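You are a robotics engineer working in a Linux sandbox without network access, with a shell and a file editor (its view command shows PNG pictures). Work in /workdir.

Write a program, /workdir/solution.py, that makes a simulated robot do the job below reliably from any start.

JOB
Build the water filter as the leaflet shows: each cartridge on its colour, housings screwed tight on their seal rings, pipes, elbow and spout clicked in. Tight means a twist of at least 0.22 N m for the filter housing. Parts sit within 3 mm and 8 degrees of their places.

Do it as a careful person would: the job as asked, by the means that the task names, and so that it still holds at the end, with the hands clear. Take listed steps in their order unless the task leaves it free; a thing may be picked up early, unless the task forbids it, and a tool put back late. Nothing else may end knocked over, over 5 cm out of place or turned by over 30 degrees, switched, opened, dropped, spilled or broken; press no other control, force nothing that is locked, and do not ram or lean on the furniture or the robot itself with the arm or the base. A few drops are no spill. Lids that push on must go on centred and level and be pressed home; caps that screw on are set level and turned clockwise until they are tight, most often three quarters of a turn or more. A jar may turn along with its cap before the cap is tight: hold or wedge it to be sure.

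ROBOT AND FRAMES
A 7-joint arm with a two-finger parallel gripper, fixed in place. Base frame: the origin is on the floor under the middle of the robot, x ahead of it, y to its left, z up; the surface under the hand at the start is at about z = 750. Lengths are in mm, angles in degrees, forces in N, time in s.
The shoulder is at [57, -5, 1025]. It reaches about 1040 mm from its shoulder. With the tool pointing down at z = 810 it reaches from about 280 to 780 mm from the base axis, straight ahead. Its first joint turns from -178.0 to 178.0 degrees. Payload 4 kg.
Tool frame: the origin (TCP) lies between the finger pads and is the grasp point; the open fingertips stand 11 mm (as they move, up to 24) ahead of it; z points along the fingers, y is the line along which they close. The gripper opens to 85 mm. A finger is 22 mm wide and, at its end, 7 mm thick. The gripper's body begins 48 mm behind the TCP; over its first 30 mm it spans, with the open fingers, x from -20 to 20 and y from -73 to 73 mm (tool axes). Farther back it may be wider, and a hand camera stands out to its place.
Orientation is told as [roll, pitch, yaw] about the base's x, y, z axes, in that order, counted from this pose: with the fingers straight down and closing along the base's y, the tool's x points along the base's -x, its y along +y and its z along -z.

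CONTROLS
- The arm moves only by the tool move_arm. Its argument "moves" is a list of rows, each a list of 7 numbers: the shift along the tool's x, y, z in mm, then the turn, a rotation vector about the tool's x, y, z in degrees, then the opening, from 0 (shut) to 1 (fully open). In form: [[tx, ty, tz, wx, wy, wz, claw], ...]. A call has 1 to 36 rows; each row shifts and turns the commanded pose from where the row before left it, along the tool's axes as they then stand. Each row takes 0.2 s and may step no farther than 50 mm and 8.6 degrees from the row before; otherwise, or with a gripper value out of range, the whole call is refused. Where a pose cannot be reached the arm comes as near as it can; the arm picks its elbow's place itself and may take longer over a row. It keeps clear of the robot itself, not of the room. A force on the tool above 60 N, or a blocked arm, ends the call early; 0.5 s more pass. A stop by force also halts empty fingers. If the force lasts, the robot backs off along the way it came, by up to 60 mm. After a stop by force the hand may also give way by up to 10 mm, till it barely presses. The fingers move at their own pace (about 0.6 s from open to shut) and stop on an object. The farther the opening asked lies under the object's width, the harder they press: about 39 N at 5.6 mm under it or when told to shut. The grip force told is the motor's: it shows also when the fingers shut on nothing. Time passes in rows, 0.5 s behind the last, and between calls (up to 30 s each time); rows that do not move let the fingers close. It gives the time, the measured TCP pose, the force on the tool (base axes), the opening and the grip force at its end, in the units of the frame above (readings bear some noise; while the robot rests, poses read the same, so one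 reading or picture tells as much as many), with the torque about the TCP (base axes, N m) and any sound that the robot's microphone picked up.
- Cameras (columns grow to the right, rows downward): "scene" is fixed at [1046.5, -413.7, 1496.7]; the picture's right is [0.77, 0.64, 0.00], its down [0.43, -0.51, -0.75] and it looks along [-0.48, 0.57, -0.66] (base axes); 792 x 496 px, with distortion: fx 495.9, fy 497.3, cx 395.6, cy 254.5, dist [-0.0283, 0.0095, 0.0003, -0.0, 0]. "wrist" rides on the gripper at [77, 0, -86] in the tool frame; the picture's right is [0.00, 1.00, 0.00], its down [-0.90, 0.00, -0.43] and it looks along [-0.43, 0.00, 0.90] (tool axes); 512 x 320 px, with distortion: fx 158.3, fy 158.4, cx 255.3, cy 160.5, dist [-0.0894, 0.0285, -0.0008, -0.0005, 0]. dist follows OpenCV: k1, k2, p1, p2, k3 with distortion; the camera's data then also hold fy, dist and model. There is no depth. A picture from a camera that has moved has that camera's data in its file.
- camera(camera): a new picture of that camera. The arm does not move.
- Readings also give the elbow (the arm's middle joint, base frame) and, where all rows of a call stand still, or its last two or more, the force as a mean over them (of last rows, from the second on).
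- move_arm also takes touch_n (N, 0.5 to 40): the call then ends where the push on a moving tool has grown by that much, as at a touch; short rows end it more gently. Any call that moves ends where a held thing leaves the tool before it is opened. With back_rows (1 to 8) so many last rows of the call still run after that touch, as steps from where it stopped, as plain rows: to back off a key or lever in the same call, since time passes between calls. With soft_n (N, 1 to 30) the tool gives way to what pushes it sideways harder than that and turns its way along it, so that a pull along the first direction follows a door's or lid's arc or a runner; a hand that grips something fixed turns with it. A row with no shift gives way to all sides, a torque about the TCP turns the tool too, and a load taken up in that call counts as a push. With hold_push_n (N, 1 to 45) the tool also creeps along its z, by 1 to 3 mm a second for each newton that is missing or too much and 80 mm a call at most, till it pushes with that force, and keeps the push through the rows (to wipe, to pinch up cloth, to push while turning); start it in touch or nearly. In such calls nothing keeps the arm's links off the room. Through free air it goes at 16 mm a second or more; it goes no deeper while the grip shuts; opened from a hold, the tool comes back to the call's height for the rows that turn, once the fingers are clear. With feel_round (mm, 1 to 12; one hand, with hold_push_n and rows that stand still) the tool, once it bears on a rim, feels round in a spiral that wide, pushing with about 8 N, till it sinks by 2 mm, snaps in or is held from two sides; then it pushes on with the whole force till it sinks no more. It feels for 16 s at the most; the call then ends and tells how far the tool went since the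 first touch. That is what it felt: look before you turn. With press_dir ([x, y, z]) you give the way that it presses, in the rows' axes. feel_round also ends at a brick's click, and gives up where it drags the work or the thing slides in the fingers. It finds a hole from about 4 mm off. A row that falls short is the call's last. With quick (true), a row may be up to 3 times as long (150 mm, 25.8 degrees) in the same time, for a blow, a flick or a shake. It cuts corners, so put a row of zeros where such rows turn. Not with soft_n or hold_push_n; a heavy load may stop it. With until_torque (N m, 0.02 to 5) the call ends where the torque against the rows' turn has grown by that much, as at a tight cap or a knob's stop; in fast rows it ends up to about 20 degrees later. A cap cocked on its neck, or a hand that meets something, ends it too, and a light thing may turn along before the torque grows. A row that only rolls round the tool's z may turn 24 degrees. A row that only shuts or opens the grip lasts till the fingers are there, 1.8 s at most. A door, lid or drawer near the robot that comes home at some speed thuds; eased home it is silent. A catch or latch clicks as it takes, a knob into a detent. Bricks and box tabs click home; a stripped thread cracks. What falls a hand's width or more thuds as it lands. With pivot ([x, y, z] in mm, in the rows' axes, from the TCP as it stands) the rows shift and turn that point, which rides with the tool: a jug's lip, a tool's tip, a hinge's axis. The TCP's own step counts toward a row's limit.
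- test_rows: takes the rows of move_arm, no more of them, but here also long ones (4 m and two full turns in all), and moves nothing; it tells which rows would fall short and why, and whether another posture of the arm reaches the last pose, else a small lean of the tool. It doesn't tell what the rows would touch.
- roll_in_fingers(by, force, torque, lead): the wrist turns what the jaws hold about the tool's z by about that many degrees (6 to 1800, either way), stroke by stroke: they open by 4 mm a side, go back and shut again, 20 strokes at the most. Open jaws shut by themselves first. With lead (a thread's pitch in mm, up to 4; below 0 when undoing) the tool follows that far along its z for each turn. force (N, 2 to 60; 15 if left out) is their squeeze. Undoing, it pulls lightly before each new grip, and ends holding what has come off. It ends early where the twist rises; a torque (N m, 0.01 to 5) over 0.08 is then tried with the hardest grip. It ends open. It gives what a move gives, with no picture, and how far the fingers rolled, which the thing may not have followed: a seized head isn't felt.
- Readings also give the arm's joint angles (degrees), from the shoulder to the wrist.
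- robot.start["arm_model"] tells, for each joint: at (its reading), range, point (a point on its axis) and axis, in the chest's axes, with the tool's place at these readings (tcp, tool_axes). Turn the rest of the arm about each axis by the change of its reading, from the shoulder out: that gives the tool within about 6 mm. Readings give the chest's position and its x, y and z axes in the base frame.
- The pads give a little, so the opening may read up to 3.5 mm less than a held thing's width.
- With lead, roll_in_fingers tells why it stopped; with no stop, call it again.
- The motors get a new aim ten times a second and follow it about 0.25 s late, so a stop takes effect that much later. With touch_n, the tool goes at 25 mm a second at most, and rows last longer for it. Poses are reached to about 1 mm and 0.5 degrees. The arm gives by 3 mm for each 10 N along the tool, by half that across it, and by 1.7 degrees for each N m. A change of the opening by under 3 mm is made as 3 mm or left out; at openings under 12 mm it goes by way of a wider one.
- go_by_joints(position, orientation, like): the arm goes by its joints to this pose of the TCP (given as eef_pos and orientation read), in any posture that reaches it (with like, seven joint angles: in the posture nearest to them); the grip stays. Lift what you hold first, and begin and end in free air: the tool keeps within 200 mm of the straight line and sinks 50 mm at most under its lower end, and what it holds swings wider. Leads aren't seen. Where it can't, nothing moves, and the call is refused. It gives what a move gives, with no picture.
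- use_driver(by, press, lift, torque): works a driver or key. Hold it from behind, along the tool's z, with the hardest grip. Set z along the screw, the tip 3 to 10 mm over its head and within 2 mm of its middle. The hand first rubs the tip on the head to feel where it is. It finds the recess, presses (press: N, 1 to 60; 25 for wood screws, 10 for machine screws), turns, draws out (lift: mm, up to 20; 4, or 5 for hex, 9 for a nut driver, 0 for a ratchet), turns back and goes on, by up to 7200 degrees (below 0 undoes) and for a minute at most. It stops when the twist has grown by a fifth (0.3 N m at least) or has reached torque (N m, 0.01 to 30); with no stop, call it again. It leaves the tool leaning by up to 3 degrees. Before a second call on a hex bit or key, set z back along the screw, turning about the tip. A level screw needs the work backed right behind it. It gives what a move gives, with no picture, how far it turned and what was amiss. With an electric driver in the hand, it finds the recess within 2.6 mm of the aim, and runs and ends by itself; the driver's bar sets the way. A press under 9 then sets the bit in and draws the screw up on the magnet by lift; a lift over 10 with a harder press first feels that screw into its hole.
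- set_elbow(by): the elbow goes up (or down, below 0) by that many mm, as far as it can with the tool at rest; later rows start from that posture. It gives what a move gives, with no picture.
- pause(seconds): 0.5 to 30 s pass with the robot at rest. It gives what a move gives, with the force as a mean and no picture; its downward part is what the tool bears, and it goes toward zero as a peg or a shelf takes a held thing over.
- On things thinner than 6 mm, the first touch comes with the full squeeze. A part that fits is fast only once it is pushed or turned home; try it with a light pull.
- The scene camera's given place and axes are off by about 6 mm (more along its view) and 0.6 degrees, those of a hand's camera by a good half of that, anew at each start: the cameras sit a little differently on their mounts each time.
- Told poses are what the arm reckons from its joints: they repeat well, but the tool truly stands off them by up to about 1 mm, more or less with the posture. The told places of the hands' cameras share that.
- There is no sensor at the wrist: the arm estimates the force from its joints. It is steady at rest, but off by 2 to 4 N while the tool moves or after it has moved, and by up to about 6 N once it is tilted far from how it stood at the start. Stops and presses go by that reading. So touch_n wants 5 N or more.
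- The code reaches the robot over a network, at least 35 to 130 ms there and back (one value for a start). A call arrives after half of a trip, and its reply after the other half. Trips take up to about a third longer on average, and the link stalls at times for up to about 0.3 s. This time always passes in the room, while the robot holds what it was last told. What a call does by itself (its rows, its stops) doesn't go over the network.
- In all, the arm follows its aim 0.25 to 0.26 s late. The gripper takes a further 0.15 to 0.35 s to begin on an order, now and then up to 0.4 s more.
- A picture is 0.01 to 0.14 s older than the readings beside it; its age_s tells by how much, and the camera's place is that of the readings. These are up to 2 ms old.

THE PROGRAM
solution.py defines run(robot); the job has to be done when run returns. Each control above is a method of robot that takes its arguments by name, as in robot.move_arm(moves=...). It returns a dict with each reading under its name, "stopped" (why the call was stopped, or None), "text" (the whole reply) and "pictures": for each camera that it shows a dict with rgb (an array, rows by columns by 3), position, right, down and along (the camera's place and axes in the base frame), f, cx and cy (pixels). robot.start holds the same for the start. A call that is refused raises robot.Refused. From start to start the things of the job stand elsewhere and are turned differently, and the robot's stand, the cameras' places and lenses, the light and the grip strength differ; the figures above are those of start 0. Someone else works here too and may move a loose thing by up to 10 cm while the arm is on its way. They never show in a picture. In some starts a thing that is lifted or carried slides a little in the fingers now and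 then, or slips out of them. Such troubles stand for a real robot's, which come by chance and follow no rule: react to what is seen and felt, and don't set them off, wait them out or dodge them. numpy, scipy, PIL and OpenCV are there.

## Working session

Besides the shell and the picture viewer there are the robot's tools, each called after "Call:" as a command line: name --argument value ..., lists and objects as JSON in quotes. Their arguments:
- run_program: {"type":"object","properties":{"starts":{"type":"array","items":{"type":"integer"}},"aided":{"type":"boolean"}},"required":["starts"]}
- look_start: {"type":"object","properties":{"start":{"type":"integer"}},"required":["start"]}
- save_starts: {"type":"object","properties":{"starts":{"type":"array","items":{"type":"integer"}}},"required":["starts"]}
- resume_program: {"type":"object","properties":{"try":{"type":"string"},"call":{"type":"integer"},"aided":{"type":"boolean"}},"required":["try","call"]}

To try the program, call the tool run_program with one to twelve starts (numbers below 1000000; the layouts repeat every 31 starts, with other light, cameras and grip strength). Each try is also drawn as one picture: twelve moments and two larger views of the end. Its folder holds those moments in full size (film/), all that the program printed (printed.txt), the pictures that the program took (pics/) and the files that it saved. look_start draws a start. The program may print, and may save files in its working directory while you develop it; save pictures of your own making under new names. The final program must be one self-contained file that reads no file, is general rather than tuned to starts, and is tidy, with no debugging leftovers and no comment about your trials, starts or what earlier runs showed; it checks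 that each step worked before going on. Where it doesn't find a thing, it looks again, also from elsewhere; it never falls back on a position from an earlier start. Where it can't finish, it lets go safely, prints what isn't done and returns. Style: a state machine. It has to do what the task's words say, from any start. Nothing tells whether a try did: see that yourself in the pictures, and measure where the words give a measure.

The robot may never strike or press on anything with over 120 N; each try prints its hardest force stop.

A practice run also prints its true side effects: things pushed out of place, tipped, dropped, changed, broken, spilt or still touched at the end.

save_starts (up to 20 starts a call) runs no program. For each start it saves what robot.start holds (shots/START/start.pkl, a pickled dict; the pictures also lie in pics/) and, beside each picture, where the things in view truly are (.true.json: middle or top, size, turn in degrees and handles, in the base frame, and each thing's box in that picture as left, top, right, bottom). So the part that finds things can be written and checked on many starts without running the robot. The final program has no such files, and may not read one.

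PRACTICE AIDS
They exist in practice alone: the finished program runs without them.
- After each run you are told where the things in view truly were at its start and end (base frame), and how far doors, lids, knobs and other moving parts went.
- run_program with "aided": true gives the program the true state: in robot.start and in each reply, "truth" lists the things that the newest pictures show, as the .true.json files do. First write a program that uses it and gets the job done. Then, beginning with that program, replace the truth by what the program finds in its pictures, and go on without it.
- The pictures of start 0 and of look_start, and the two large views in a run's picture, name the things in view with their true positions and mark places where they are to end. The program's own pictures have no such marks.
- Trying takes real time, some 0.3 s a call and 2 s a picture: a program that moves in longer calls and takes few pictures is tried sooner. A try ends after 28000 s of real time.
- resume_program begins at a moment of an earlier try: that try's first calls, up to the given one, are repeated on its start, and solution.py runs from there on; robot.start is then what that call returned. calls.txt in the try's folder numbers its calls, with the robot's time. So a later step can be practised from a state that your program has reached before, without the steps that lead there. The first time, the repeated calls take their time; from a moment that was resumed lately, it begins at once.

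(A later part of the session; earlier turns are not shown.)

```bash
cd /workdir; wc -l src/*.py; ls runs | tail -15
```

```text
    92 src/a_head.py
   138 src/b_shape.py
    49 src/c_parts.py
   253 src/d_view.py
   101 src/d_w_search.py
    67 src/e_hand.py
   248 src/f_arm.py
   143 src/g_kinds.py
   254 src/h_scene.py
   296 src/i_plan.py
   103 src/j_move.py
   638 src/k_machine.py
  2382 total
032_start24815
032_start24817
032_start24821
032_start9389
033_start12432
033_start12433
033_start12436
033_start12445
033_start12446
033_start12451
033_start12457
033_start12501
033_start24801
033_start24802
033_start24815
```

```bash
cd /workdir; cat src/h_scene.py
```

```text
# ---------------------------------------------------------------------------------------------- the scene

SURE, LIKELY, DOUBTFUL, FAINT = 0.62, 0.48, 0.35, 0.25  # shares of a part's edges that must be found in the pictures


@dataclass(eq=False)
class Thing:
    kind: Kind
    pose: np.ndarray
    mounted: bool = False

    @property
    def middle(self):
        return apply(self.pose, self.kind.shape.middle)

    @property
    def skin(self):
        return apply(self.pose, self.kind.shape.skin)

    @property
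    def pieces(self):
        return [apply(self.pose, piece) for piece in self.kind.shape.pieces]


def on_tray(T):
    """The level pose on the tray's floor that is nearest to T."""
    return shift(*T[:2, 3], TRAY_Z) @ turn(Z, bearing(T[:3, 0]))


def base_pattern():
    ports = np.array([(*port.start[:2], TRAY_Z + SOCKET_TOP - 4) for port in PORTS if port.colour == BLUE])
    return [Marks(outline(*BASE_HALF - 9, TRAY_Z + DECK, 35), WHITE, True),
            Marks(outline(*BASE_HALF + 12, TRAY_Z + DECK, 35), WHITE, False),
            Marks(ports, WHITE, False), Marks(ports * [1, -1.25, 1], WHITE, True)]


def tray_pattern():
    return [Marks(outline(*TRAY_HALF - inset, TRAY_Z, 45), SLATE, inset > 0) for inset in (-12, -5, 9)]


def stand_pattern():
    def circles(radii):
        return np.array([stand.end + TRAY_Z * Z + radius * heading(angle)
                         for stand, radius in zip(STANDS, radii) for angle in range(0, 360, 60)])

    return [Marks(circles(stand.bore - 2.5 for stand in STANDS), SHADE, True, 2),
            Marks(circles((stand.bore + stand.radius) / 2 for stand in STANDS), SHADE, False)]


def leaflet_pattern():
    def border(inset):
        xs, zs = np.linspace(-1, 1, 15) * (LEAFLET_HALF - inset), np.linspace(30, 150, 6)
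        points = np.vstack([lattice(xs, [0], [inset]), lattice(xs[[0, -1]], [0], zs)])
        return apply(shift(0, 0, TABLE_Z) @ LEAFLET_LEAN, points)

    return [Marks(border(8), WHITE, True), Marks(border(-8), WHITE, False)]


class Scene:
    """Where everything is, as far as it has been seen."""

    def __init__(self):
        self.base = self.tray = self.leaflet = None
        self.things = []
        self.ground = np.zeros((0, 3))  # places where the tray or the table has been seen
        self.snags = []  # poses at which the hand failed to get hold of a part, or to move it

    def loose(self, kind):
        return [thing for thing in self.things if thing.kind is kind and not thing.mounted]

    def missing(self, kind):
        return kind.count - sum(thing.kind is kind for thing in self.things)

    def mistrust(self, tool):
        """The cost of going to a pose like one at which the hand has failed."""
        return 3.0 * sum(np.linalg.norm(untwist(inverse(snag) @ tool)) < 25 for snag in self.snags)

    def fixtures(self):
        """Convex pieces of everything but the parts and the tray."""
        pieces = [] if self.base is None else [apply(self.base, piece) for piece in BASE.pieces]
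        if self.leaflet is not None:
            pieces += [apply(self.leaflet, LEAFLET), apply(self.leaflet, LEAFLET_STAND)]
        return pieces

    def obstacles(self, *without):
        pieces = self.fixtures() + [thing.skin for thing in self.things if thing not in without]
        return np.vstack(pieces + ([] if self.tray is None else [apply(self.tray, TRAY.skin)]) + [np.zeros((0, 3))])

    def floor(self, points):
        """The height of the tray or the table under points."""
        if self.tray is None:
            return np.full(np.shape(points)[:-1], TRAY_Z)
        inside = (np.abs(apply(inverse(self.tray), points)[..., :2]) < TRAY_HALF + 3).all(-1)
        return np.where(inside, TRAY_Z, TABLE_Z)

    def over_base(self, point, margin=0.0):
        return (np.abs(apply(inverse(self.base), point)[:2]) < BASE_HALF + margin).all()

    def unhidden(self, views, point, *without):
        """The views less what other parts in front of a point, the base's ports and the spout's holder hide."""
        def in_front(thing, view):
            eye = view.pose[:3, 3]
            return np.linalg.norm(thing.skin - eye, axis=1).min() < np.linalg.norm(point - eye)

        others = [thing for thing in self.things if thing not in without]
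        screens = [(BASE, self.base)] if self.over_base(point, 30) else []
        screens += [(TRAY, self.tray)] if np.linalg.norm(apply(inverse(self.tray), point)[:2] - HOLDER) < 40 else []
        return [view.without([piece for thing in others if in_front(thing, view) for piece in thing.pieces], screens) for view in views]

    def locate_base(self, views, centre, half):
        """Search for the base; returns how well it fits."""
        guesses = Evidence(views, centre, half, 5.0).search(base_pattern(), range(0, 360, 5), 2, apart=60)
        poses = [shift(0, 0, TRAY_Z) @ guess.pose @ flip for guess in guesses for flip in turns(2)]
        fits = [fit_pose(BASE, guess, views, [12, 12, 0.5, 0.1, 0.1, 4]) for guess in poses]
        return max(fits, key=lambda fit: fit.support)

    def locate_surroundings(self, views):
        evidence = Evidence(views, self.base[:3, 3], 560, 4.0)
        rough = evidence.search(tray_pattern(), range(0, 180, 3))[0].pose
        facing = bearing(rough[:3, 0]) + 180 * (rough[:2, 1] @ rough[:2, 3] < 0)
        guess = Evidence(views, rough[:3, 3], 440, 2.0).search(tray_pattern() + stand_pattern(), facing + np.arange(-2, 2.1, 0.5))[0]
        self.tray = shift(0, 0, TRAY_Z) @ guess.pose
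        clear = [view.without([apply(self.base, BASE.skin)]) for view in views]
        guess = Evidence(clear, self.tray[:3, 3], 680, 4.0).search(leaflet_pattern(), bearing(self.tray[:3, 0]) + np.arange(-40, 41, 2))[0]
        self.leaflet = shift(0, 0, TABLE_Z) @ guess.pose if guess.score > 0.25 else None

    def neck_colours(self, views):
        """The kinds of cartridge in the order of the necks, by the colours of the necks' floors."""
        def match(kind, at):
            points = apply(self.base @ shift(*at, DECK), [12 * heading(angle) for angle in range(0, 360, 30)])[None]
            shown = [(view.sample(view.match[kind.shape.colour[0]], view.project(points)), view.shows(view.project(points))) for view in views]
            return sum((value * seen).sum() for value, seen in shown)

        return max(permutations(CARTRIDGES), key=lambda kinds: sum(match(kind, at) for kind, at in zip(kinds, NECKS)))

    def map_ground(self, views):
        """Note the places on and beside the tray where there is a surface to put things on."""
        places = apply(self.tray, lattice(np.arange(-500, 501, 20), np.arange(-130, 251, 20), [0]))
        evidence = Evidence(views, self.tray[:3, 3], 640, 5.0)
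        seen = cv2.blur(evidence.layer(GROUND, round(TRAY_Z / evidence.LEVEL)), (19, 19))
        i, j = np.rint((places[:, :2] - evidence.corner) / evidence.step).astype(int).T
        places[:, 2] = self.floor(places)
        self.ground = places[(places[:, 2] == TRAY_Z) | (seen[i, j] > 0.75)]

    def move_base(self, new):
        for thing in self.things:
            if thing.mounted:
                thing.pose = new @ inverse(self.base) @ thing.pose
        self.base = new

    def refit_base(self, views, hidden=()):
        """Fit the base anew, looking past the parts on and round it."""
        hidden = list(hidden) + [piece for thing in self.things for piece in thing.pieces if piece[:, 2].max() > TRAY_Z + DECK]
        return fit_pose(BASE, on_tray(self.base), [view.without(hidden) for view in views], [1.5, 1.5, 0.4, 0.15, 0.15, 0.6])

    def refit(self, thing, views, slack=(3, 3, 2, 6, 6, 6), reaches=FAR, same=None, frame=None):
        views = self.unhidden(best_views(views, thing.skin[::7], 4), thing.middle, thing, same)
        if not views:
            return Fit(thing.pose, 0.0, 0.0, 0)
        return fit_pose(thing.kind.shape, thing.pose, views, slack, reaches, frame)

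    def settled(self, T):
        """The pose of the lying spout, lowered: its underside mirrors the ground, so it seems to lie higher than it does."""
        feet = apply(T, SPOUT_FEET[:, :3])
        heights = feet[:, 2] - SPOUT_FEET[:, 3] - self.floor(feet)
        lowered = feet - np.outer(np.minimum(np.minimum(heights, 0.7 * heights), (3, 2, 2)), Z)
        rotation = Rotation.align_vectors(lowered - lowered.mean(0), feet - feet.mean(0))[0]
        return pose(rotation.as_matrix(), lowered.mean(0)) @ shift(-feet.mean(0)) @ T

    def measure(self, thing, views, square=True):
        """Fit a loose part anew; if it rests on a known surface, that sets its height."""
        fit = self.refit(thing, views)
        shape, T = thing.kind.shape, thing.kind.squared(fit.pose) if square else fit.pose
        if thing.kind is SPOUTS and T[2, 2] < 0.7:
            return fit._replace(pose=self.settled(T))
        fit = fit._replace(pose=T)
        may_lean = shape.gap(T, self.obstacles(thing)) < 6
        for rest in thing.kind.rests:
            up = T[:3, :3] @ rest.orientation[2, :3]
            if angle_between(up, Z) < (3.5 if may_lean else 12):
                T = about(apply(T, shape.middle), aligning(up, Z)) @ T
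        skin = apply(T, shape.skin)
        height = (skin[:, 2] - self.floor(skin)).min()
        excess = min((height - level for level in ((0, RAIL_TOP) if thing.kind is RINGS else (0,))), key=abs)
        if abs(excess) < 4:
            resting_fit = self.refit(Thing(thing.kind, raised(T, -excess)), views, (3, 3, 0.1, 0.2, 0.2, 4), (3, 2, 2), thing)
            if resting_fit.support > fit.support - 0.12:
                return resting_fit._replace(support=max(fit.support, resting_fit.support))
        return fit

    def reconsider(self, thing, views):
        """Measure a part; if it fits only fairly well, try the other ways in which it may have come to rest."""
        fit = self.measure(thing, views)
        if fit.support < 0.75 and thing.kind is not SPOUTS:
            rivals = self.search(thing.kind, views, thing.middle, 130, self.over_base(thing.middle), same=thing)
            rival = max(rivals, key=lambda each: each.proof, default=fit)
            if rival.support > fit.support + 0.15 and rival.proof > max(fit.proof, LIKELY):
                thing.pose = rival.pose
                return self.measure(thing, views)
        return fit

    def plausible(self, thing):
        """A part neither floats nor passes through another."""
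        skin = thing.skin
        height = (skin[:, 2] - self.floor(skin)).min()
        others = np.vstack([apply(self.base, BASE.skin)] + [other.skin for other in self.things if other is not thing])
        gap = thing.kind.shape.gap(thing.pose, others)
        return height > -6 and gap > -4 and (height < 14 or gap < 5)

    def search(self, kind, views, centre, half, on_deck=False, slant=0, same=None):
        """Fits of a kind of part, lying flat or at a slant, where its colours show; `same` is the part, if it is known."""
        floor, around = (TRAY_Z + DECK, WHITE) if on_deck else (TRAY_Z - 1, GROUND)
        known = [piece for thing in self.things if thing is not same for piece in thing.pieces] + ([] if on_deck else self.fixtures())
        evidence = Evidence([view.without(known) for view in views], centre, half, unseen={around: 0.5})
        guesses = []
        for rest in kind.rests:
            for axis in (0, 90, 180, 270) if slant and rest.period > 1 else (0,):
                orientation = turn(heading(axis), slant) @ rest.orientation
                placed = resting(kind.shape, orientation, floor + (RAIL_TOP if kind is RINGS and not slant else 0))
                yaws = np.arange(0, 360 if slant else rest.period, 10 if kind.shape.reach > 60 else 15)
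                found = evidence.search(pattern_of(kind.shape, placed, around), yaws, self.missing(kind) + 4)
                guesses += [guess._replace(pose=guess.pose @ placed) for guess in found
                            if guess.score > 0.08 and np.hypot(*guess.pose[:2, 3]) < 1080]
        guesses = sorted(guesses, key=lambda guess: -guess.score)[:20]
        return [self.refit(Thing(kind, guess.pose), views, (4, 4, 4, 10, 10, 8), same=same) for guess in guesses]

    def adopt(self, kind, fits, least):
        """Take the best of the fits for the parts of the kind that are missing."""
        for fit in sorted(fits, key=lambda each: -each.proof):
            thing = Thing(kind, fit.pose)
            twice = any(np.linalg.norm(thing.middle - other.middle) < 8 for other in self.loose(kind))
            if fit.proof > least and fit.sought > 35 and self.missing(kind) and not twice and self.plausible(thing):
                self.things.append(thing)

    def search_holder(self, views):
        """Add the spout if it stands in its holder, where it mirrors the ground and is hard to see."""
        poses = [self.tray @ shift(*HOLDER, 0) @ turn(Z, yaw) for yaw in range(0, 360, 20)]
        fit = max((self.refit(Thing(SPOUTS, T), views, (1.5, 1.5, 0.2, 1.5, 1.5, 10), frame=T) for T in poses), key=lambda each: each.support)
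        if fit.support > 0.27 and fit.sought > 70:
            self.things.append(Thing(SPOUTS, fit.pose))

    def find_missing(self, views, centre, half, kinds=KINDS, slants=(0, 12, 24, 40, 60), least=LIKELY):
        """Search on the tray and the table and then on the base: for parts that lie flat, then for those that lean."""
        fits = {kind: [] for kind in kinds}
        for slant, on_deck, kind in product(slants, (False, True), kinds):
            if self.missing(kind):
                fits[kind] += self.search(kind, views, *((self.base[:3, 3], 180) if on_deck else (centre, half)), on_deck, slant)
                self.adopt(kind, fits[kind], LIKELY)
            if kind is SPOUTS and self.missing(kind) and not slant and not on_deck:
                self.search_holder(views)
        for kind in kinds:
            self.adopt(kind, fits[kind], least)
```

```bash
cd /workdir; cat src/k_machine.py
```

```text
# ---------------------------------------------------------------------------------------------- the job

LIGHT_PUSH, SPOUT_PUSH, HELD_PUSH, FIRM_PUSH = 9.0, 10.5, 24.0, 36.0
TIGHT, TIGHT_ENOUGH = 0.4, 0.3  # N m; the twist that a housing is screwed to, and the least that counts
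PITCH, STROKE_STEP = 3.0, 7.5
CAP_WIDTH, CAP_GRIP = 33.8, 114.0  # the height of the fingertips on the cap leaves the housing's dome free
MOST_TROUBLES, MOST_TRANSFERS = 10, 24

# Heights of a part's foot over the base's: where it ends, where the hand takes it, where it counts as entered and where
# it meets its seat; its free way above; and how it is held out. A ring is held out with its far side dipped.
Seating = namedtuple('Seating', 'home release entered rim rise poise', defaults=[UPRIGHT])
PLUGGED = Seating(38.3, 38.3, 45.0, SOCKET_TOP, 27.0)
SLIPPED_ON = Seating(DECK, NECK_TOP + 0.5, NECK_TOP + 3.5, NECK_TOP + 3, 20.0, about((*RING_WALL, 0), turn(Y, -3)) @ shift(-0.4, 0, 0))
LOWERED_IN = Seating(DECK, DECK, DECK + 7, NECK_TOP, 35.0)
SCREWED_ON = Seating(40.5, 49.6, 51.4, NECK_TOP, 98.0)
Step = namedtuple('Step', 'kind at seating')
Origin = namedtuple('Origin', 'pose tool')  # where a part was taken, and how the hand stood

# Where a part is tried if it does not go in: along and across the line of sight.
RETRY_OFFSETS = ((0, 0), (2.2, 0), (-2.2, 0), (1.1, 1.9), (-1.1, -1.9), (4.4, 0), (-4.4, 0), (-1.1, 1.9), (1.1, -1.9), (6.6, 0), (-6.6, 0))

# The slack of a part's pose in the fingers, and the slides (along x, along z, about y) from which it is sought.
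# A picture tells little of how far the shiny spout is from the camera, or of how a cartridge leans over its neck.
HELD = {kind: (0.8, 0.4, 0.8, 0.5, 0.5, 3.0) if kind in CARTRIDGES else (0.8, 0.4, 0.8, 1.5, 2.2, 3.0) for kind in KINDS}
HELD[SPOUTS] = (0.1, 0.4, 0.1, 1.5, 0.1, 3.0)
FALLEN, SLID, LEANING = (0.4, 0.4, 4, 0.3, 0.3, 0.3), (6, 1, 6, 5, 15, 5), (0.4, 0.4, 1, 3, 3, 10)
SLIDES = ((0, 0, 0), (5, 0, 0), (-5, 0, 0), (0, 5, 0), (0, 10, 0), (0, 0, 12), (0, 0, -12), (0, 0, 25), (0, 0, -25))


class State(Enum):
    FIND_KIT = auto()
    SURVEY = auto()
    NEXT_STEP = auto()
    LOCATE = auto()
    PLAN = auto()
    SHOVE = auto()
    PICK = auto()
    CARRY = auto()
    SEAT = auto()
    SET_DOWN = auto()
    CHECK = auto()
    PRESS = auto()
    FLATTEN = auto()
    WIPE = auto()
    SWIVEL = auto()
    SCREW = auto()
    INSPECT = auto()
    RECOVER = auto()
    GIVE_UP = auto()
    END = auto()


class Builder:
    """The state machine: each state is the method of its name and returns the next state."""

    def __init__(self, robot):
        self.robot = robot
        self.arm, self.scene = Arm(robot), Scene()
        self.eye = Eye(self.arm)
        self.mover = Mover(self.arm, self.eye, self.scene)
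        self.planner = Planner(self.scene, self.arm.kinematics)
        self.steps, self.done = None, []  # the steps that are left, and (step, part) for those that are done
        self.part = self.transfer = self.origin = self.grip = self.stroke_ends = None
        self.views = []
        self.troubles = self.transfers = self.inspections = 0
        self.pressed = False

    def run(self):
        state = State.FIND_KIT
        while state is not State.END:
            try:
                state = getattr(self, state.name.lower())()
            except (Trouble, self.robot.Refused) as trouble:
                print(f'{state.name}: {trouble}')
                self.troubles += 1
                state = State.END if state is State.GIVE_UP else State.GIVE_UP if self.troubles > MOST_TROUBLES else State.RECOVER

    @property
    def step(self):
        return self.steps[0]

    def seat_pose(self, step, height):
        return self.scene.base @ shift(*step.at, height)

    def offset(self, step, T):
        """How far a part's pose is from its place: a shift and a rotation vector."""
        home = self.seat_pose(step, step.seating.home)
        return min((untwist(inverse(home) @ T @ twin) for twin in step.kind.twins), key=lambda miss: np.linalg.norm(miss[3:]))

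    def entered(self, step, T):
        """Whether a part with this pose stands in its seat, home or not."""
        miss, lean = self.offset(step, T), angle_between(T[:3, 2], Z)
        if step.kind is RINGS:
            return np.hypot(*miss[:2]) < 4 and lean < 30 and miss[2] + DECK < NECK_TOP + 4
        low = step.kind.swivels or miss[2] + step.seating.home < step.seating.entered + 3.5  # a single stem cannot rest on the rim
        return np.hypot(*miss[:2]) < 4 and lean < 14 and low

    def count_attempt(self, weight=1):
        self.transfers += weight
        if self.transfers > MOST_TRANSFERS:
            self.troubles = MOST_TROUBLES
            raise Trouble(f'the {self.step.kind.name} has been tried too often')

    # ------------------------------------------------------------------ finding things

    def find_kit(self):
        """Find the base, set the hand camera right by it, and read the order of the cartridges off its necks."""
        arm, scene, mover = self.arm, self.scene, self.mover
        scene.tray, scene.leaflet, self.eye.whites = None, None, []
        overview = View(self.robot.camera(camera='scene')['pictures']['scene'], [])
        fit = scene.locate_base([overview], (450, 0), 750)
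        radial = bearing(fit.pose[:3, 3] if fit.support > LIKELY else arm.tool[:3, 3])
        high = pointing(430 * heading(radial) + 1100 * Z, radial)
        mover.require(arm.go_by_joints(high, arm.kinematics.solve(high)[0]))
        views = [self.eye.look()]
        if fit.support < LIKELY or self.troubles:
            for side in (-50, 50, 0):
                mover.travel(turn(Z, side) @ high)
                views.append(self.eye.look())
            fit = scene.locate_base(views, (450, 0), 750)
        scene.base = fit.pose
        scene.locate_surroundings(views + [overview])
        if scene.floor(scene.base[:3, 3]) != TRAY_Z:
            raise Trouble('the tray is not found')
        deck = apply(scene.base, (0, 0, DECK))
        self.views = [mover.look_at(deck, 225, azimuth=azimuth, leans=leans)
                      for azimuth, leans in ((115, [0]), (0, [0]), (0, [35, 25, 15]), (-110, [0]), (-110, [-20]))]
        scene.base = scene.locate_base(self.views, deck, 120).pose
        self.views += self.sweep()
        scene.base = self.eye.calibrate(self.views, on_tray(scene.base))
        if scene.refit_base(self.views[:5]).support < SURE:
            raise Trouble('the base is not found')
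        scene.locate_surroundings(self.views)
        scene.map_ground(self.views)
        self.steps = ([Step(PIPES, at, PLUGGED) for at in PIPE_SEATS] + [Step(ELBOWS, INLET, PLUGGED)]
                      + [Step(RINGS, at, SLIPPED_ON) for at in NECKS]
                      + [Step(kind, at, LOWERED_IN) for kind, at in zip(scene.neck_colours(self.views[:5]), NECKS)]
                      + [Step(HOUSINGS, at, SCREWED_ON) for at in NECKS] + [Step(SPOUTS, OUTLET, PLUGGED)])
        self.find_parts()
        return State.NEXT_STEP

    def sweep(self, xs=(-340, -170, 0, 170, 340), ys=(-80, 90), height=300):
        """Views of the tray from a grid of places above it."""
        places = [(x, y, 0) for k, x in enumerate(xs) for y in ys[::(-1) ** k]]
        return [self.mover.look_at(apply(self.scene.tray, place), height) for place in places]

    def find_parts(self):
        """Find the parts that are not yet mounted, from further places if need be; one may already stand in its seat."""
        scene, self.part = self.scene, None
        known = [thing for thing in scene.things if not thing.mounted and not scene.over_base(thing.middle)]
        fits = [scene.measure(thing, self.views) for thing in known]
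        scene.things = ([thing for thing in scene.things if thing.mounted]
                        + [Thing(thing.kind, fit.pose) for thing, fit in zip(known, fits) if fit.proof > DOUBTFUL])
        if self.transfers and scene.missing(self.step.kind):
            self.search_seat(self.step)
        scene.find_missing(self.views, scene.tray[:3, 3], 600, slants=[0])
        if any(scene.missing(kind) for kind in KINDS):
            self.views += self.sweep((480, 255, 85, -85, -255, -480), (-150, 0, 200), 250)
            scene.find_missing(self.views, scene.tray[:3, 3], 600, least=DOUBTFUL if self.troubles < 3 else FAINT)

    def search_seat(self, step):
        views = self.look_at_seat(step)
        fit = max((self.seen_at_seat(step, Thing(step.kind, self.seat_pose(step, DECK) @ turn(Z, yaw)), views)
                   for yaw in range(0, 360 if step.kind.swivels else 1, 30)), key=lambda each: each.support)
        if fit.support > (0.42 if step.kind is SPOUTS else LIKELY):
            self.scene.things.append(Thing(step.kind, fit.pose))

    def survey(self):
        """Find the base and the loose parts anew; look from further places if one is missing."""
        scene = self.scene
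        self.arm.set_opening(FULL_WIDTH)
        self.views = self.sweep()
        fit = scene.refit_base(self.views)
        if fit.support < LIKELY:
            fit = max(fit, scene.locate_base(self.views, scene.tray[:3, 3], 500), key=lambda each: each.support)
        scene.move_base(fit.pose)
        self.find_parts()
        if self.steps and not scene.loose(self.step.kind):
            self.troubles += 2
            raise Trouble(f'no {self.step.kind.name} is found')
        return State.NEXT_STEP

    def next_step(self):
        if not self.steps:
            return State.INSPECT
        loose = self.scene.loose(self.step.kind)
        if not loose:
            return State.SURVEY
        home = self.seat_pose(self.step, 0)[:2, 3]
        at_seat = [thing for thing in loose if np.linalg.norm(thing.pose[:2, 3] - home) < 25]
        self.part = min(at_seat or loose, key=self.planner.ease)
        return State.CHECK if self.entered(self.step, self.part.pose) else State.LOCATE

    def locate(self):
        """Measure the step's part closely, and see whether the parts round it are still where they were."""
        scene, part = self.scene, self.part
        self.arm.set_opening(FULL_WIDTH)
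        centre = part.middle
        self.views = [self.mover.look_at(np.r_[centre[:2], TRAY_Z], aside=aside, height=250) for aside in (80, -80)]
        lost = []
        for thing in [thing for thing in scene.things if not thing.mounted and np.linalg.norm(thing.middle - centre) < 260]:
            fit = scene.reconsider(thing, self.views) if thing is part else scene.measure(thing, self.views)
            if fit.support > LIKELY:
                thing.pose = fit.pose
            elif thing is part or (fit.support < 0.25 and fit.sought > 40):
                lost.append(thing)
        scene.things = [thing for thing in scene.things if thing not in lost]
        for thing in lost:
            scene.find_missing(self.views, thing.middle, 170, [thing.kind], least=DOUBTFUL if thing is part else LIKELY)
        if any(scene.missing(thing.kind) for thing in lost):
            raise Trouble(f'a {lost[0].kind.name} is no longer where it was')
        self.part = min(scene.loose(part.kind), key=lambda thing: np.linalg.norm(thing.middle - centre))
        return State.PLAN if np.linalg.norm(self.part.middle - centre) < 40 else State.NEXT_STEP

    # ------------------------------------------------------------------ moving a part

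    def plan(self):
        self.count_attempt()
        seating = self.step.seating
        self.transfer = self.planner.plan(self.part, Place(self.seat_pose(self.step, seating.release), seating.rise, True))
        hopeless = self.transfer is NO_TRANSFER or (self.scene.snags and self.transfer.grasp.leeway)
        self.stroke_ends = self.planner.shove(self.part) if hopeless else None
        if self.transfer is NO_TRANSFER and not self.stroke_ends:
            raise Trouble(f'the {self.step.kind.name} cannot be taken')
        return State.SHOVE if self.stroke_ends else State.PICK

    def shove(self):
        """Push a part that the fingers cannot get round a little way along."""
        arm, (start, end) = self.arm, self.stroke_ends
        arm.set_opening(0)
        self.mover.travel(backed(start, STAND_OFF))
        self.mover.require(arm.move(start, 8, touch_n=9))
        arm.move(end, 5, touch_n=10)
        blocked = np.linalg.norm((arm.tool - start)[:3, 3]) < 15
        arm.move(shift(4 * unit((start - end)[:3, 3])) @ arm.tool)
        self.mover.require(arm.move(backed(arm.tool, STAND_OFF), 12))
        self.scene.snags = self.scene.snags + [start] if blocked else []
        return State.LOCATE

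    def pick(self):
        """Look once more from just before the part, then take it and lift it."""
        arm, scene, mover = self.arm, self.scene, self.mover
        _, thing, grasp, twin, place = self.transfer
        arm.set_opening(grasp.opening)
        planned = thing.pose @ twin @ grasp.pose
        mover.travel(backed(planned, STAND_OFF))
        view = self.eye.look()
        fit = scene.measure(thing, self.views + [view], square=False)
        near = scene.refit(Thing(thing.kind, fit.pose), [view], (0.7, 0.7, 0.5, 1, 1, 1), (3, 2), thing)
        if near.support < 0.33 and near.sought > 15:
            self.troubles += 1
            return State.LOCATE
        thing.pose = fit.pose @ twin
        tool = thing.pose @ grasp.pose
        if self.planner.room(thing).hand_gap(tool, grasp.opening) < -1 - grasp.leeway:
            self.views.append(view)
            return State.PLAN
        try:
            mover.close_on(thing, grasp, tool, 11 if thing.kind is SPOUTS and not place.seat else np.inf)
            self.origin = Origin(thing.pose, tool)
            if not mover.lift(self.planner.lift(thing)):
                raise Trouble(f'the {thing.kind.name} holds fast')
        except Trouble:
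            self.planner.failed.append((thing.kind, grasp))
            scene.snags.append(tool)
            raise
        self.grip, self.pressed, arm.sounds = mover.load.pose, False, ''
        return State.CARRY

    def unconfused(self, view):
        """The view less the necks if a plain cartridge is held, as its outline is lost against a floor of its colour."""
        plain = self.mover.load.shape in (SEDIMENT, CARBON)
        return view.without([apply(self.scene.base, piece) for piece in NECK_PIECES]) if plain else view

    def fit_load(self, view, grip, slack=None, **options):
        kind, pads = self.mover.carried.kind, view.tool @ shift(0, 0, fingertip(view.width) - 6)
        return fit_pose(kind.shape, view.tool @ grip, [self.unconfused(view)], slack or HELD[kind], frame=pads, **options)

    def kept_grip(self, view, grip, certainty):
        """The fit of the part if it still sits as in `grip`; one that strays far from that has no support."""
        fit = self.fit_load(view, grip, reaches=NEAR)
        strayed = np.linalg.norm((fit.pose - view.tool @ grip)[:3, 3]) > 3.5 / certainty ** 2
        return fit._replace(support=0.0) if strayed else fit
< truncated lines 284-356 >
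...True)
        thing = mover.carried
        mover.let_go()
        thing.pose = thing.kind.lying(thing.pose, self.scene.floor(thing.middle))
        return State.LOCATE

    # ------------------------------------------------------------------ seating a part

    def seat(self):
        """Bring the part into its seat and let it go; where it does not go in, try again a little to the side."""
        arm, mover, seating = self.arm, self.mover, self.step.seating
        rim = seating.rim - seating.release
        if seating is SCREWED_ON:
            self.align(seating.rise - 4)
            mover.require(arm.move(raised(self.goal_tool(), rim + 15), 10, touch_n=9))
        self.align(rim + 9)
        for offset in RETRY_OFFSETS:
            self.align(rim + 3.5, offset)
            free = arm.settle()
            seated = self.lower_in(self.goal_tool(), free)
            arm.unload(free)
            if seated or not mover.holds() or not mover.lift(self.goal_tool()[2, 3] + rim + 9 - arm.aim[2, 3]):
                mover.let_go()
                return State.CHECK
        raise Trouble(f'the {self.step.kind.name} does not go into its seat')

    def lower_in(self, goal, free):
        """Lower the part until it rests in its seat or clicks in; where it binds, rock it under a light push.

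        The smooth spout is not rocked, as it would creep in the fingers.
        """
        arm, seating = self.arm, self.step.seating
        push, radii = (SPOUT_PUSH, ()) if self.step.kind is SPOUTS else (LIGHT_PUSH / (1 if seating is PLUGGED else 2), (1.2, 1.8))
        entered = seating.entered - seating.release
        for radius in radii:
            if not arm.sink(goal, free, push, entered) and self.mover.holds():
                arm.rock((arm.tool @ self.mover.load.pose)[:3, 3], radius)
        if not arm.sink(goal, free, push, entered):
            return False
        if arm.sink(goal, free, 4.5, 1.5 if seating is PLUGGED else -5) and 'snap' not in arm.sounds and arm.force[2] - free[2] < 4:
            return False  # nothing resists: the part has gone past its seat
        if seating is PLUGGED and 'snap' not in arm.sounds:
            arm.sink(goal, free, HELD_PUSH, -3)
        return True

    def seen_at_seat(self, step, part, views):
        """The best fit of a part in its seat, at any height that it can have there; on a single stem it can lean till it clicks."""
        kind, seating = step.kind, step.seating
        yaws = self.offset(step, part.pose)[5] + np.array([0, -15, 15]) if kind.swivels else [0.0]
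        slack = (1.0, 1.0, 2, 8, 8, 1) if kind is RINGS else (0.3, 0.3, 2, 1.2, 1.2, 10 if kind.swivels else 1)
        guesses = [(self.seat_pose(step, height) @ turn(Z, yaw), slack, 0.0)
                   for height in np.arange(seating.home, seating.rim + 2, 4.5) for yaw in yaws]
        if kind.swivels:
            guesses += [(self.seat_pose(step, seating.entered - 1) @ turn(heading(side), 7) @ turn(Z, yaws[0]), LEANING, 0.06)
                        for side in range(0, 360, 45)]
        fits = [(self.scene.refit(Thing(kind, T), views, slack, NEAR, part, T), handicap) for T, slack, handicap in guesses]
        return max(fits, key=lambda pair: pair[0].support - pair[1])[0]

    def look_at_seat(self, step, first=()):
        seat, height = self.seat_pose(step, DECK)[:3, 3], 290 if step.kind is SPOUTS else 225
        views = list(first) + [self.mover.look_at(seat, height, aside=aside) for aside in (90, -90)[len(first):]]
        fit = self.scene.refit_base(views)
        if fit.support > LIKELY:
            self.scene.move_base(fit.pose)
        return views

    def check(self):
        """See that the part is in its seat, and what it still needs."""
        step, part, arm = self.step, self.part, self.arm
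        here = [self.eye.look()] if np.linalg.norm(arm.tool[:3, 3] - part.middle) < 160 else []
        self.views = self.look_at_seat(step, here)
        fit = self.seen_at_seat(step, part, self.views)
        part.pose, miss = fit.pose, self.offset(step, fit.pose)
        if fit.support < DOUBTFUL or not self.entered(step, fit.pose):
            raise Trouble(f'the {step.kind.name} is not in its seat')
        if step.seating is SCREWED_ON:
            return State.SCREW
        if step.seating is SLIPPED_ON and (miss[2] > 4.5 or np.hypot(*miss[3:5]) > 10):
            return State.WIPE if self.pressed or np.hypot(*miss[3:5]) > 15 else State.FLATTEN
        if step.seating is PLUGGED and 'snap' not in arm.sounds and not self.pressed:
            return State.PRESS
        if step.kind.swivels and abs(miss[5]) > 3:
            return State.SWIVEL
        return self.step_done()

    def step_done(self):
        self.part.pose, self.part.mounted = self.seat_pose(self.step, self.step.seating.home), True
        self.done.append((self.steps.pop(0), self.part))
        self.troubles = self.transfers = 0
        self.planner.failed, self.scene.snags = [], []
        self.arm.sounds = ''
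        return State.NEXT_STEP

    def upright_at_home(self):
        yaw = self.offset(self.step, self.part.pose)[5] if self.step.kind.swivels else 0.0
        return self.seat_pose(self.step, self.step.seating.home) @ turn(Z, yaw)

    def hover(self, push, tool):
        """Bring the fingers to where they begin to press; returns the force that is read there."""
        self.arm.set_opening(push.opening)
        self.mover.travel(backed(tool, STAND_OFF))
        self.mover.require(self.arm.move(tool, 12, touch_n=9))
        self.arm.set_opening(push.width)
        return self.arm.settle()

    def withdraw(self, push, free, height):
        self.arm.unload(free)
        self.arm.set_opening(push.opening)
        self.mover.require(self.arm.rise(height) and self.arm.move(backed(self.arm.tool, STAND_OFF), 15))

    def press(self):
        """Meet a plug where it leans, and push it upright and home with the fingertips."""
        arm = self.arm
        self.count_attempt(3)
        push, goal = self.planner.push(self.part, self.upright_at_home(), self.part.kind.pushes)
        lean = self.part.pose[:3, 2] * [1, 1, 0] * apply(push.pose, (0, 0, fingertip(push.width)))[2]
        free = self.hover(push, shift(lean) @ raised(goal, 12))
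        arm.move(raised(goal, 12), 3, touch_n=9)
        arm.move(goal, 4, touch_n=7)
        arm.sink(goal, free, FIRM_PUSH, -6)
        self.pressed = arm.force[2] - free[2] > FIRM_PUSH and arm.tool[2, 3] - goal[2, 3] < 2.2
        self.withdraw(push, free, 5)
        return State.CHECK

    def ring_push(self, pushes):
        """The direction in which the ring stands highest, the best of the pushes on that side, and the tool's pose at its end."""
        self.count_attempt(1.5)
        home, side = self.upright_at_home(), bearing(-self.part.pose[:3, 2])
        twins = [turn(Z, side + more - bearing(home[:3, 0])) for more in (0, 12, -12)]
        return heading(side), *self.planner.push(self.part, home, pushes, twins)

    def flatten(self):
        """Push a ring that clings to its neck down on the deck, with a finger on either side of the neck."""
        _, push, goal = self.ring_push(STRADDLES)
        free = self.hover(push, raised(goal, 22))
        self.arm.move(goal, 3, rest=1, touch_n=10)
        self.pressed = True
        self.withdraw(push, free, 20)
        return State.CHECK

    def wipe(self):
        """Wipe a ring off the rim of its neck, outward and down; gently, unless the fingertips can lean as it does."""
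        arm, (outward, push, goal) = self.arm, self.ring_push(WIPES)
        way = ((4, 9), (4, 3), (0.4, 1.5)) if goal[:3, 2] @ outward > 0.25 else ((2.8, 9), (2.8, 4.4), (0.4, 3.4))
        above, on_rim, outside = (shift(height * Z - inward * outward) @ goal for inward, height in way)
        free = self.hover(push, above)
        arm.move(on_rim, 3, rest=1, touch_n=9)
        arm.move(outside, 1, rest=1)
        arm.sink(goal, free, LIGHT_PUSH, -3)
        self.pressed = False
        self.withdraw(push, free, 15)
        return State.CHECK

    def swivel(self):
        """Turn the part in its socket to point the way that the leaflet shows."""
        arm, mover, part = self.arm, self.mover, self.part
        self.count_attempt(2)
        part.pose = self.upright_at_home()
        _, grasp, tools = self.planner.swivel(part, -self.offset(self.step, part.pose)[5])
        arm.set_opening(grasp.opening)
        mover.travel(backed(tools[0], STAND_OFF))
        mover.close_on(part, grasp, tools[0])
        arm.follow(tools[1:], rest=1, touch_n=15)
        mover.let_go()
        return State.CHECK

    def stroke(self):
        """Tool poses on the cap of the tight housing, in steps of a clockwise stroke; the tool leans if it has to."""
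        room, centre = self.planner.room(self.part), self.seat_pose(self.step, SCREWED_ON.home + CAP_GRIP)[:3, 3]

        def free(T):
            return room.hand_gap(T, CAP_WIDTH + 12) > 0 and self.arm.kinematics.solve(T, raised(T, 20)) is not None

        for lean in (0, 8, 15, 22, 30):
            grip = shift(0, 0, 11 * np.sin(np.radians(lean))) @ backed(pointing((0, 0, 0), 0, lean), fingertip(CAP_WIDTH))
            left, right = (list(takewhile(free, [shift(centre) @ turn(Z, bearing(centre) + side * angle) @ grip
                                                 for angle in np.arange(0, 128, STROKE_STEP)])) for side in (1, -1))
            if len(left) + len(right) > 16:
                return left[::-1] + right[1:]
        raise Trouble('the housing cannot be reached')

    def tighten(self):
        """Wind the arm up against the cap in small steps with the hardest grip; tells whether the cap takes the twist."""
        arm = self.arm
        free = arm.torque[2]
        arm.set_opening(0)
        for _ in range(12):
            if arm.torque[2] - free < TIGHT:
                arm.move(about(self.part.pose[:3, 3], turn(Z, -0.4)) @ arm.aim, rest=2)
        held = arm.torque[2]
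        arm.set_opening(CAP_WIDTH + 12)
        return held - arm.torque[2] > TIGHT_ENOUGH

    def screw(self):
        """Turn the housing clockwise, stroke by stroke and following its thread down, until it takes the twist."""
        arm, mover, step = self.arm, self.mover, self.step
        self.count_attempt(3)
        arc, height, tight = self.stroke(), max(self.offset(step, self.part.pose)[2], 0.0), False
        quick = angle_between(arc[0][:3, 2], -Z) < 1
        pace = 3 if quick else 1
        arc, descent = arc[::pace], PITCH * STROKE_STEP * pace / 360
        arm.set_opening(CAP_WIDTH + 12)
        mover.travel(raised(arc[0], height + 20))
        arm.settle()
        mover.require(arm.move(raised(arc[0], height), 7, touch_n=9))
        for _ in range(3 + 200 // (pace * len(arc))):
            arm.set_opening(CAP_WIDTH - 2.8)  # a grip that slips before the thread can suffer
            if arm.width < CAP_WIDTH - 1.8 or arm.width > CAP_WIDTH + 3.5:
                arm.set_opening(CAP_WIDTH + 12)
                raise Trouble('the fingers did not close on the cap')
            heights = np.maximum(height - descent * np.arange(len(arc)), 0)
            stopped = not arm.follow([raised(T, h) for T, h in zip(arc, heights)][1:], until_torque=TIGHT, quick=quick)
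            arm.set_opening(CAP_WIDTH + 12)
            reached = int(np.argmin([np.linalg.norm(untwist(inverse(T) @ arm.tool)[3:]) for T in arc]))
            height = heights[reached]
            tight = (stopped or height == 0) and self.tighten()
            if tight:
                break
            mover.require(arm.follow([raised(T, height) for T in arc[reached::-1]], rest=1, quick=quick))
        mover.require(arm.rise(35, step=12))
        fit = self.seen_at_seat(step, self.part, self.look_at_seat(step))
        self.part.pose = fit.pose
        if fit.support < DOUBTFUL:
            raise Trouble('the housing is not on its neck')
        if self.offset(step, fit.pose)[2] > 2.8:
            return State.SCREW
        return self.step_done() if tight else State.LOCATE  # one that spins at the bottom has missed its thread

    # ------------------------------------------------------------------ ending

    def inspect(self):
        """See that the parts that show are still as they should be, and take the hand clear."""
        self.arm.set_opening(FULL_WIDTH)
        for at in (INLET, OUTLET):
            step, part = next((step, part) for step, part in self.done if step.at == at)
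            fit = self.seen_at_seat(step, part, self.look_at_seat(step))
            miss = self.offset(step, fit.pose)
            if fit.support < DOUBTFUL or abs(miss[5]) > 5 or miss[2] > 3:
                self.inspections += 1
                self.done.remove((step, part))
                self.steps.append(step)
                self.part, part.pose, part.mounted, self.pressed = part, fit.pose, False, False
                return State.CHECK if self.inspections < 4 else State.GIVE_UP
        self.mover.travel(self.mover.viewpoint(self.scene.base[:3, 3], 380))
        print('The water filter is built.')
        return State.END

    def way_back(self):
        """Where to put the held part down again: as it lay before or, if it has slid too far, with the hand as it stood."""
        load, origin = self.mover.load, self.origin
        tool = origin.pose @ inverse(load.pose)
        if self.arm.kinematics.solve(tool, raised(tool, 20)) is not None and self.mover.room().hand_gap(tool, load.width) > -1:
            return Place(origin.pose)
        before, now = (apply(T, load.shape.skin)[:, 2].min() for T in (origin.pose, origin.tool @ load.pose))
        return Place(raised(origin.tool @ load.pose, max(before - now, 0.0)))

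    def recover(self):
        """Put down what the hand holds, get clear of the parts and look at everything anew."""
        arm, mover = self.arm, self.mover
        if not mover.load or arm.width < SHUT:
            mover.carried = mover.load = None
            arm.move(backed(arm.tool, 25), 10)
        elif mover.holds() and self.origin and mover.lift(max(25.0, self.goal_tool()[2, 3] + self.transfer.place.rise - arm.aim[2, 3])):
            self.transfer, self.origin = self.transfer._replace(place=self.way_back()), None
            mover.travel(raised(self.goal_tool(), self.transfer.place.rise))
            self.set_down()
        else:
            free = arm.force if np.linalg.norm(arm.force) < 6 else np.zeros(3)
            arm.rise(-200, step=8, touch_n=8)
            arm.unload(free)
            mover.let_go()
        return State.FIND_KIT if self.steps is None else State.SURVEY

    def give_up(self):
        names = ['everything'] if self.steps is None else [step.kind.name for step in self.steps] or ['the last inspection']
        print('Not done: ' + ', '.join(names))
        self.recover()
        self.mover.travel(self.mover.room().overhead(self.arm.tool, self.arm.width))
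        return State.END


def run(robot):
    Builder(robot).run()
```

```bash
cd /workdir; cat dev/f.sh; cat dev/vf.py; . dev/f.sh; wc -l runs/033_start12432/log.txt; grep -v atseat runs/033_start12432/log.txt | grep -E "STATE|state|plan|drop|->" | cut -c1-200 | head -5; cat runs/033_start12432/printed.txt | cut -c1-200 | tail -30
```

```text
f () 
{ 
    awk -F'|' -v a=$2 -v b=$3 '$1>=a && $1<=b' runs/$1/log.txt | grep -v "view\|paus" | sed -e 's/stopped in row/STOP/' -e "s/{'touch_n': \([0-9]*\)}/t\1/" -e 's/   *\. / /' -e 's/; the commanded pose.*//' -e 's/the force on the tool changed by as much as was asked/touch/' -e 's/^\([0-9]*\)|[0-9]*/\1/' | cut -c1-${4:-130}
}
g(){ grep -v "   \. " /workdir/runs/$1/log.txt | awk -v a="$2" '$0~a{p=1} p' | awk '/view/{v=$3; next} {print "v" v, $0}' | grep -v "measure.*0.00/0\|search\| near\| base 0" | sed 's/ real [0-9]*//' | cut -c1-${4:-130} | head -${3:-60}; }
# focused tests, chosen by START//3100: 1 spout only, 2 cartridge drops, 3 housing drops, 4 plug drops, 5 rings only, 6 ring drops
MODE=START//3100; RNG=np.random.default_rng(START)
_fk=Builder.find_kit
def fk(s):
    r=_fk(s)
    keep={1:[12],2:[6,7,8],3:[9,10],4:[0,1,2,12],5:[3,4,5],6:[3,4,5],7:[12]}.get(MODE)
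    if keep:
        if MODE in(1,7):
            ph=[apply(s.seat_pose(st,st.seating.home),st.kind.shape.skin) for st in s.steps[:3]+s.steps[9:12]]; fx=Scene.fixtures
            s.scene.fixtures=lambda:fx(s.scene)+ph
        s.steps=[s.steps[k] for k in keep]; G['n_steps']=len(keep)
    return r
Builder.find_kit=fk
if MODE: G['hook']=lambda s:not s.steps or G['t']>(4500 if MODE==8 else 2500)
_tr=Mover.travel
def tr(s,target):
    b=G['B']; key=len(b.done)
    if MODE in(2,3,4,6,8) and s.load and G['state']=='carry' and key not in G.setdefault('dropped',set()) and (MODE!=8 or RNG.random()<0.2):
        G['dropped'].add(key); share=RNG.choice([0,0.3,0.6,1.0]); room=s.room(); log('DROP',share)
        if share==1: _tr(s,target)
        else:
            s.arm.move(room.overhead(s.arm.tool,s.arm.width,s.load),25)
            if share: _tr(s,room.overhead(shift(share*(target-s.arm.tool)[:3,3]*[1,1,0])@s.arm.tool,s.arm.width,s.load))
        s.arm.set_opening(s.arm.width+12); s.arm.move(raised(s.arm.tool,25)); s.arm.set_opening(0); s.require(True)
    return _tr(s,target)
Mover.travel=tr
if MODE==7:
    _pw=Planner.plan
    def pw(s,*a):
        if G.setdefault('shoves',0)<2: G['shoves']+=1; return NO_TRANSFER
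        return _pw(s,*a)
    Planner.plan=pw
1355 runs/033_start12432/log.txt
56|102  plan pipe seat yaw 180 cost 0.2 w56 gc0.0 lean 15>15 r 718>796
118|182  plan pipe seat yaw -180 cost 0.3 w56 gc0.0 lean 15>15 r 735>796
168|249  plan pipe park cost 20.4 w56 gc1.4 lean 0>0 r 727>644
232|343  plan pipe park cost 20.4 w56 gc1.4 lean 0>0 r 643>644
267|393  plan pipe park cost 20.4 w56 gc1.4 lean 0>0 r 644>644
done 1 t=1511 real=1557 0:CARRY: the pipe slipped out of the fingers | 1:CARRY: the pipe slipped out of the fingers | 1:PLAN: the pipe has been tried too often | 1:Not done: pipe, elbow, spout
```

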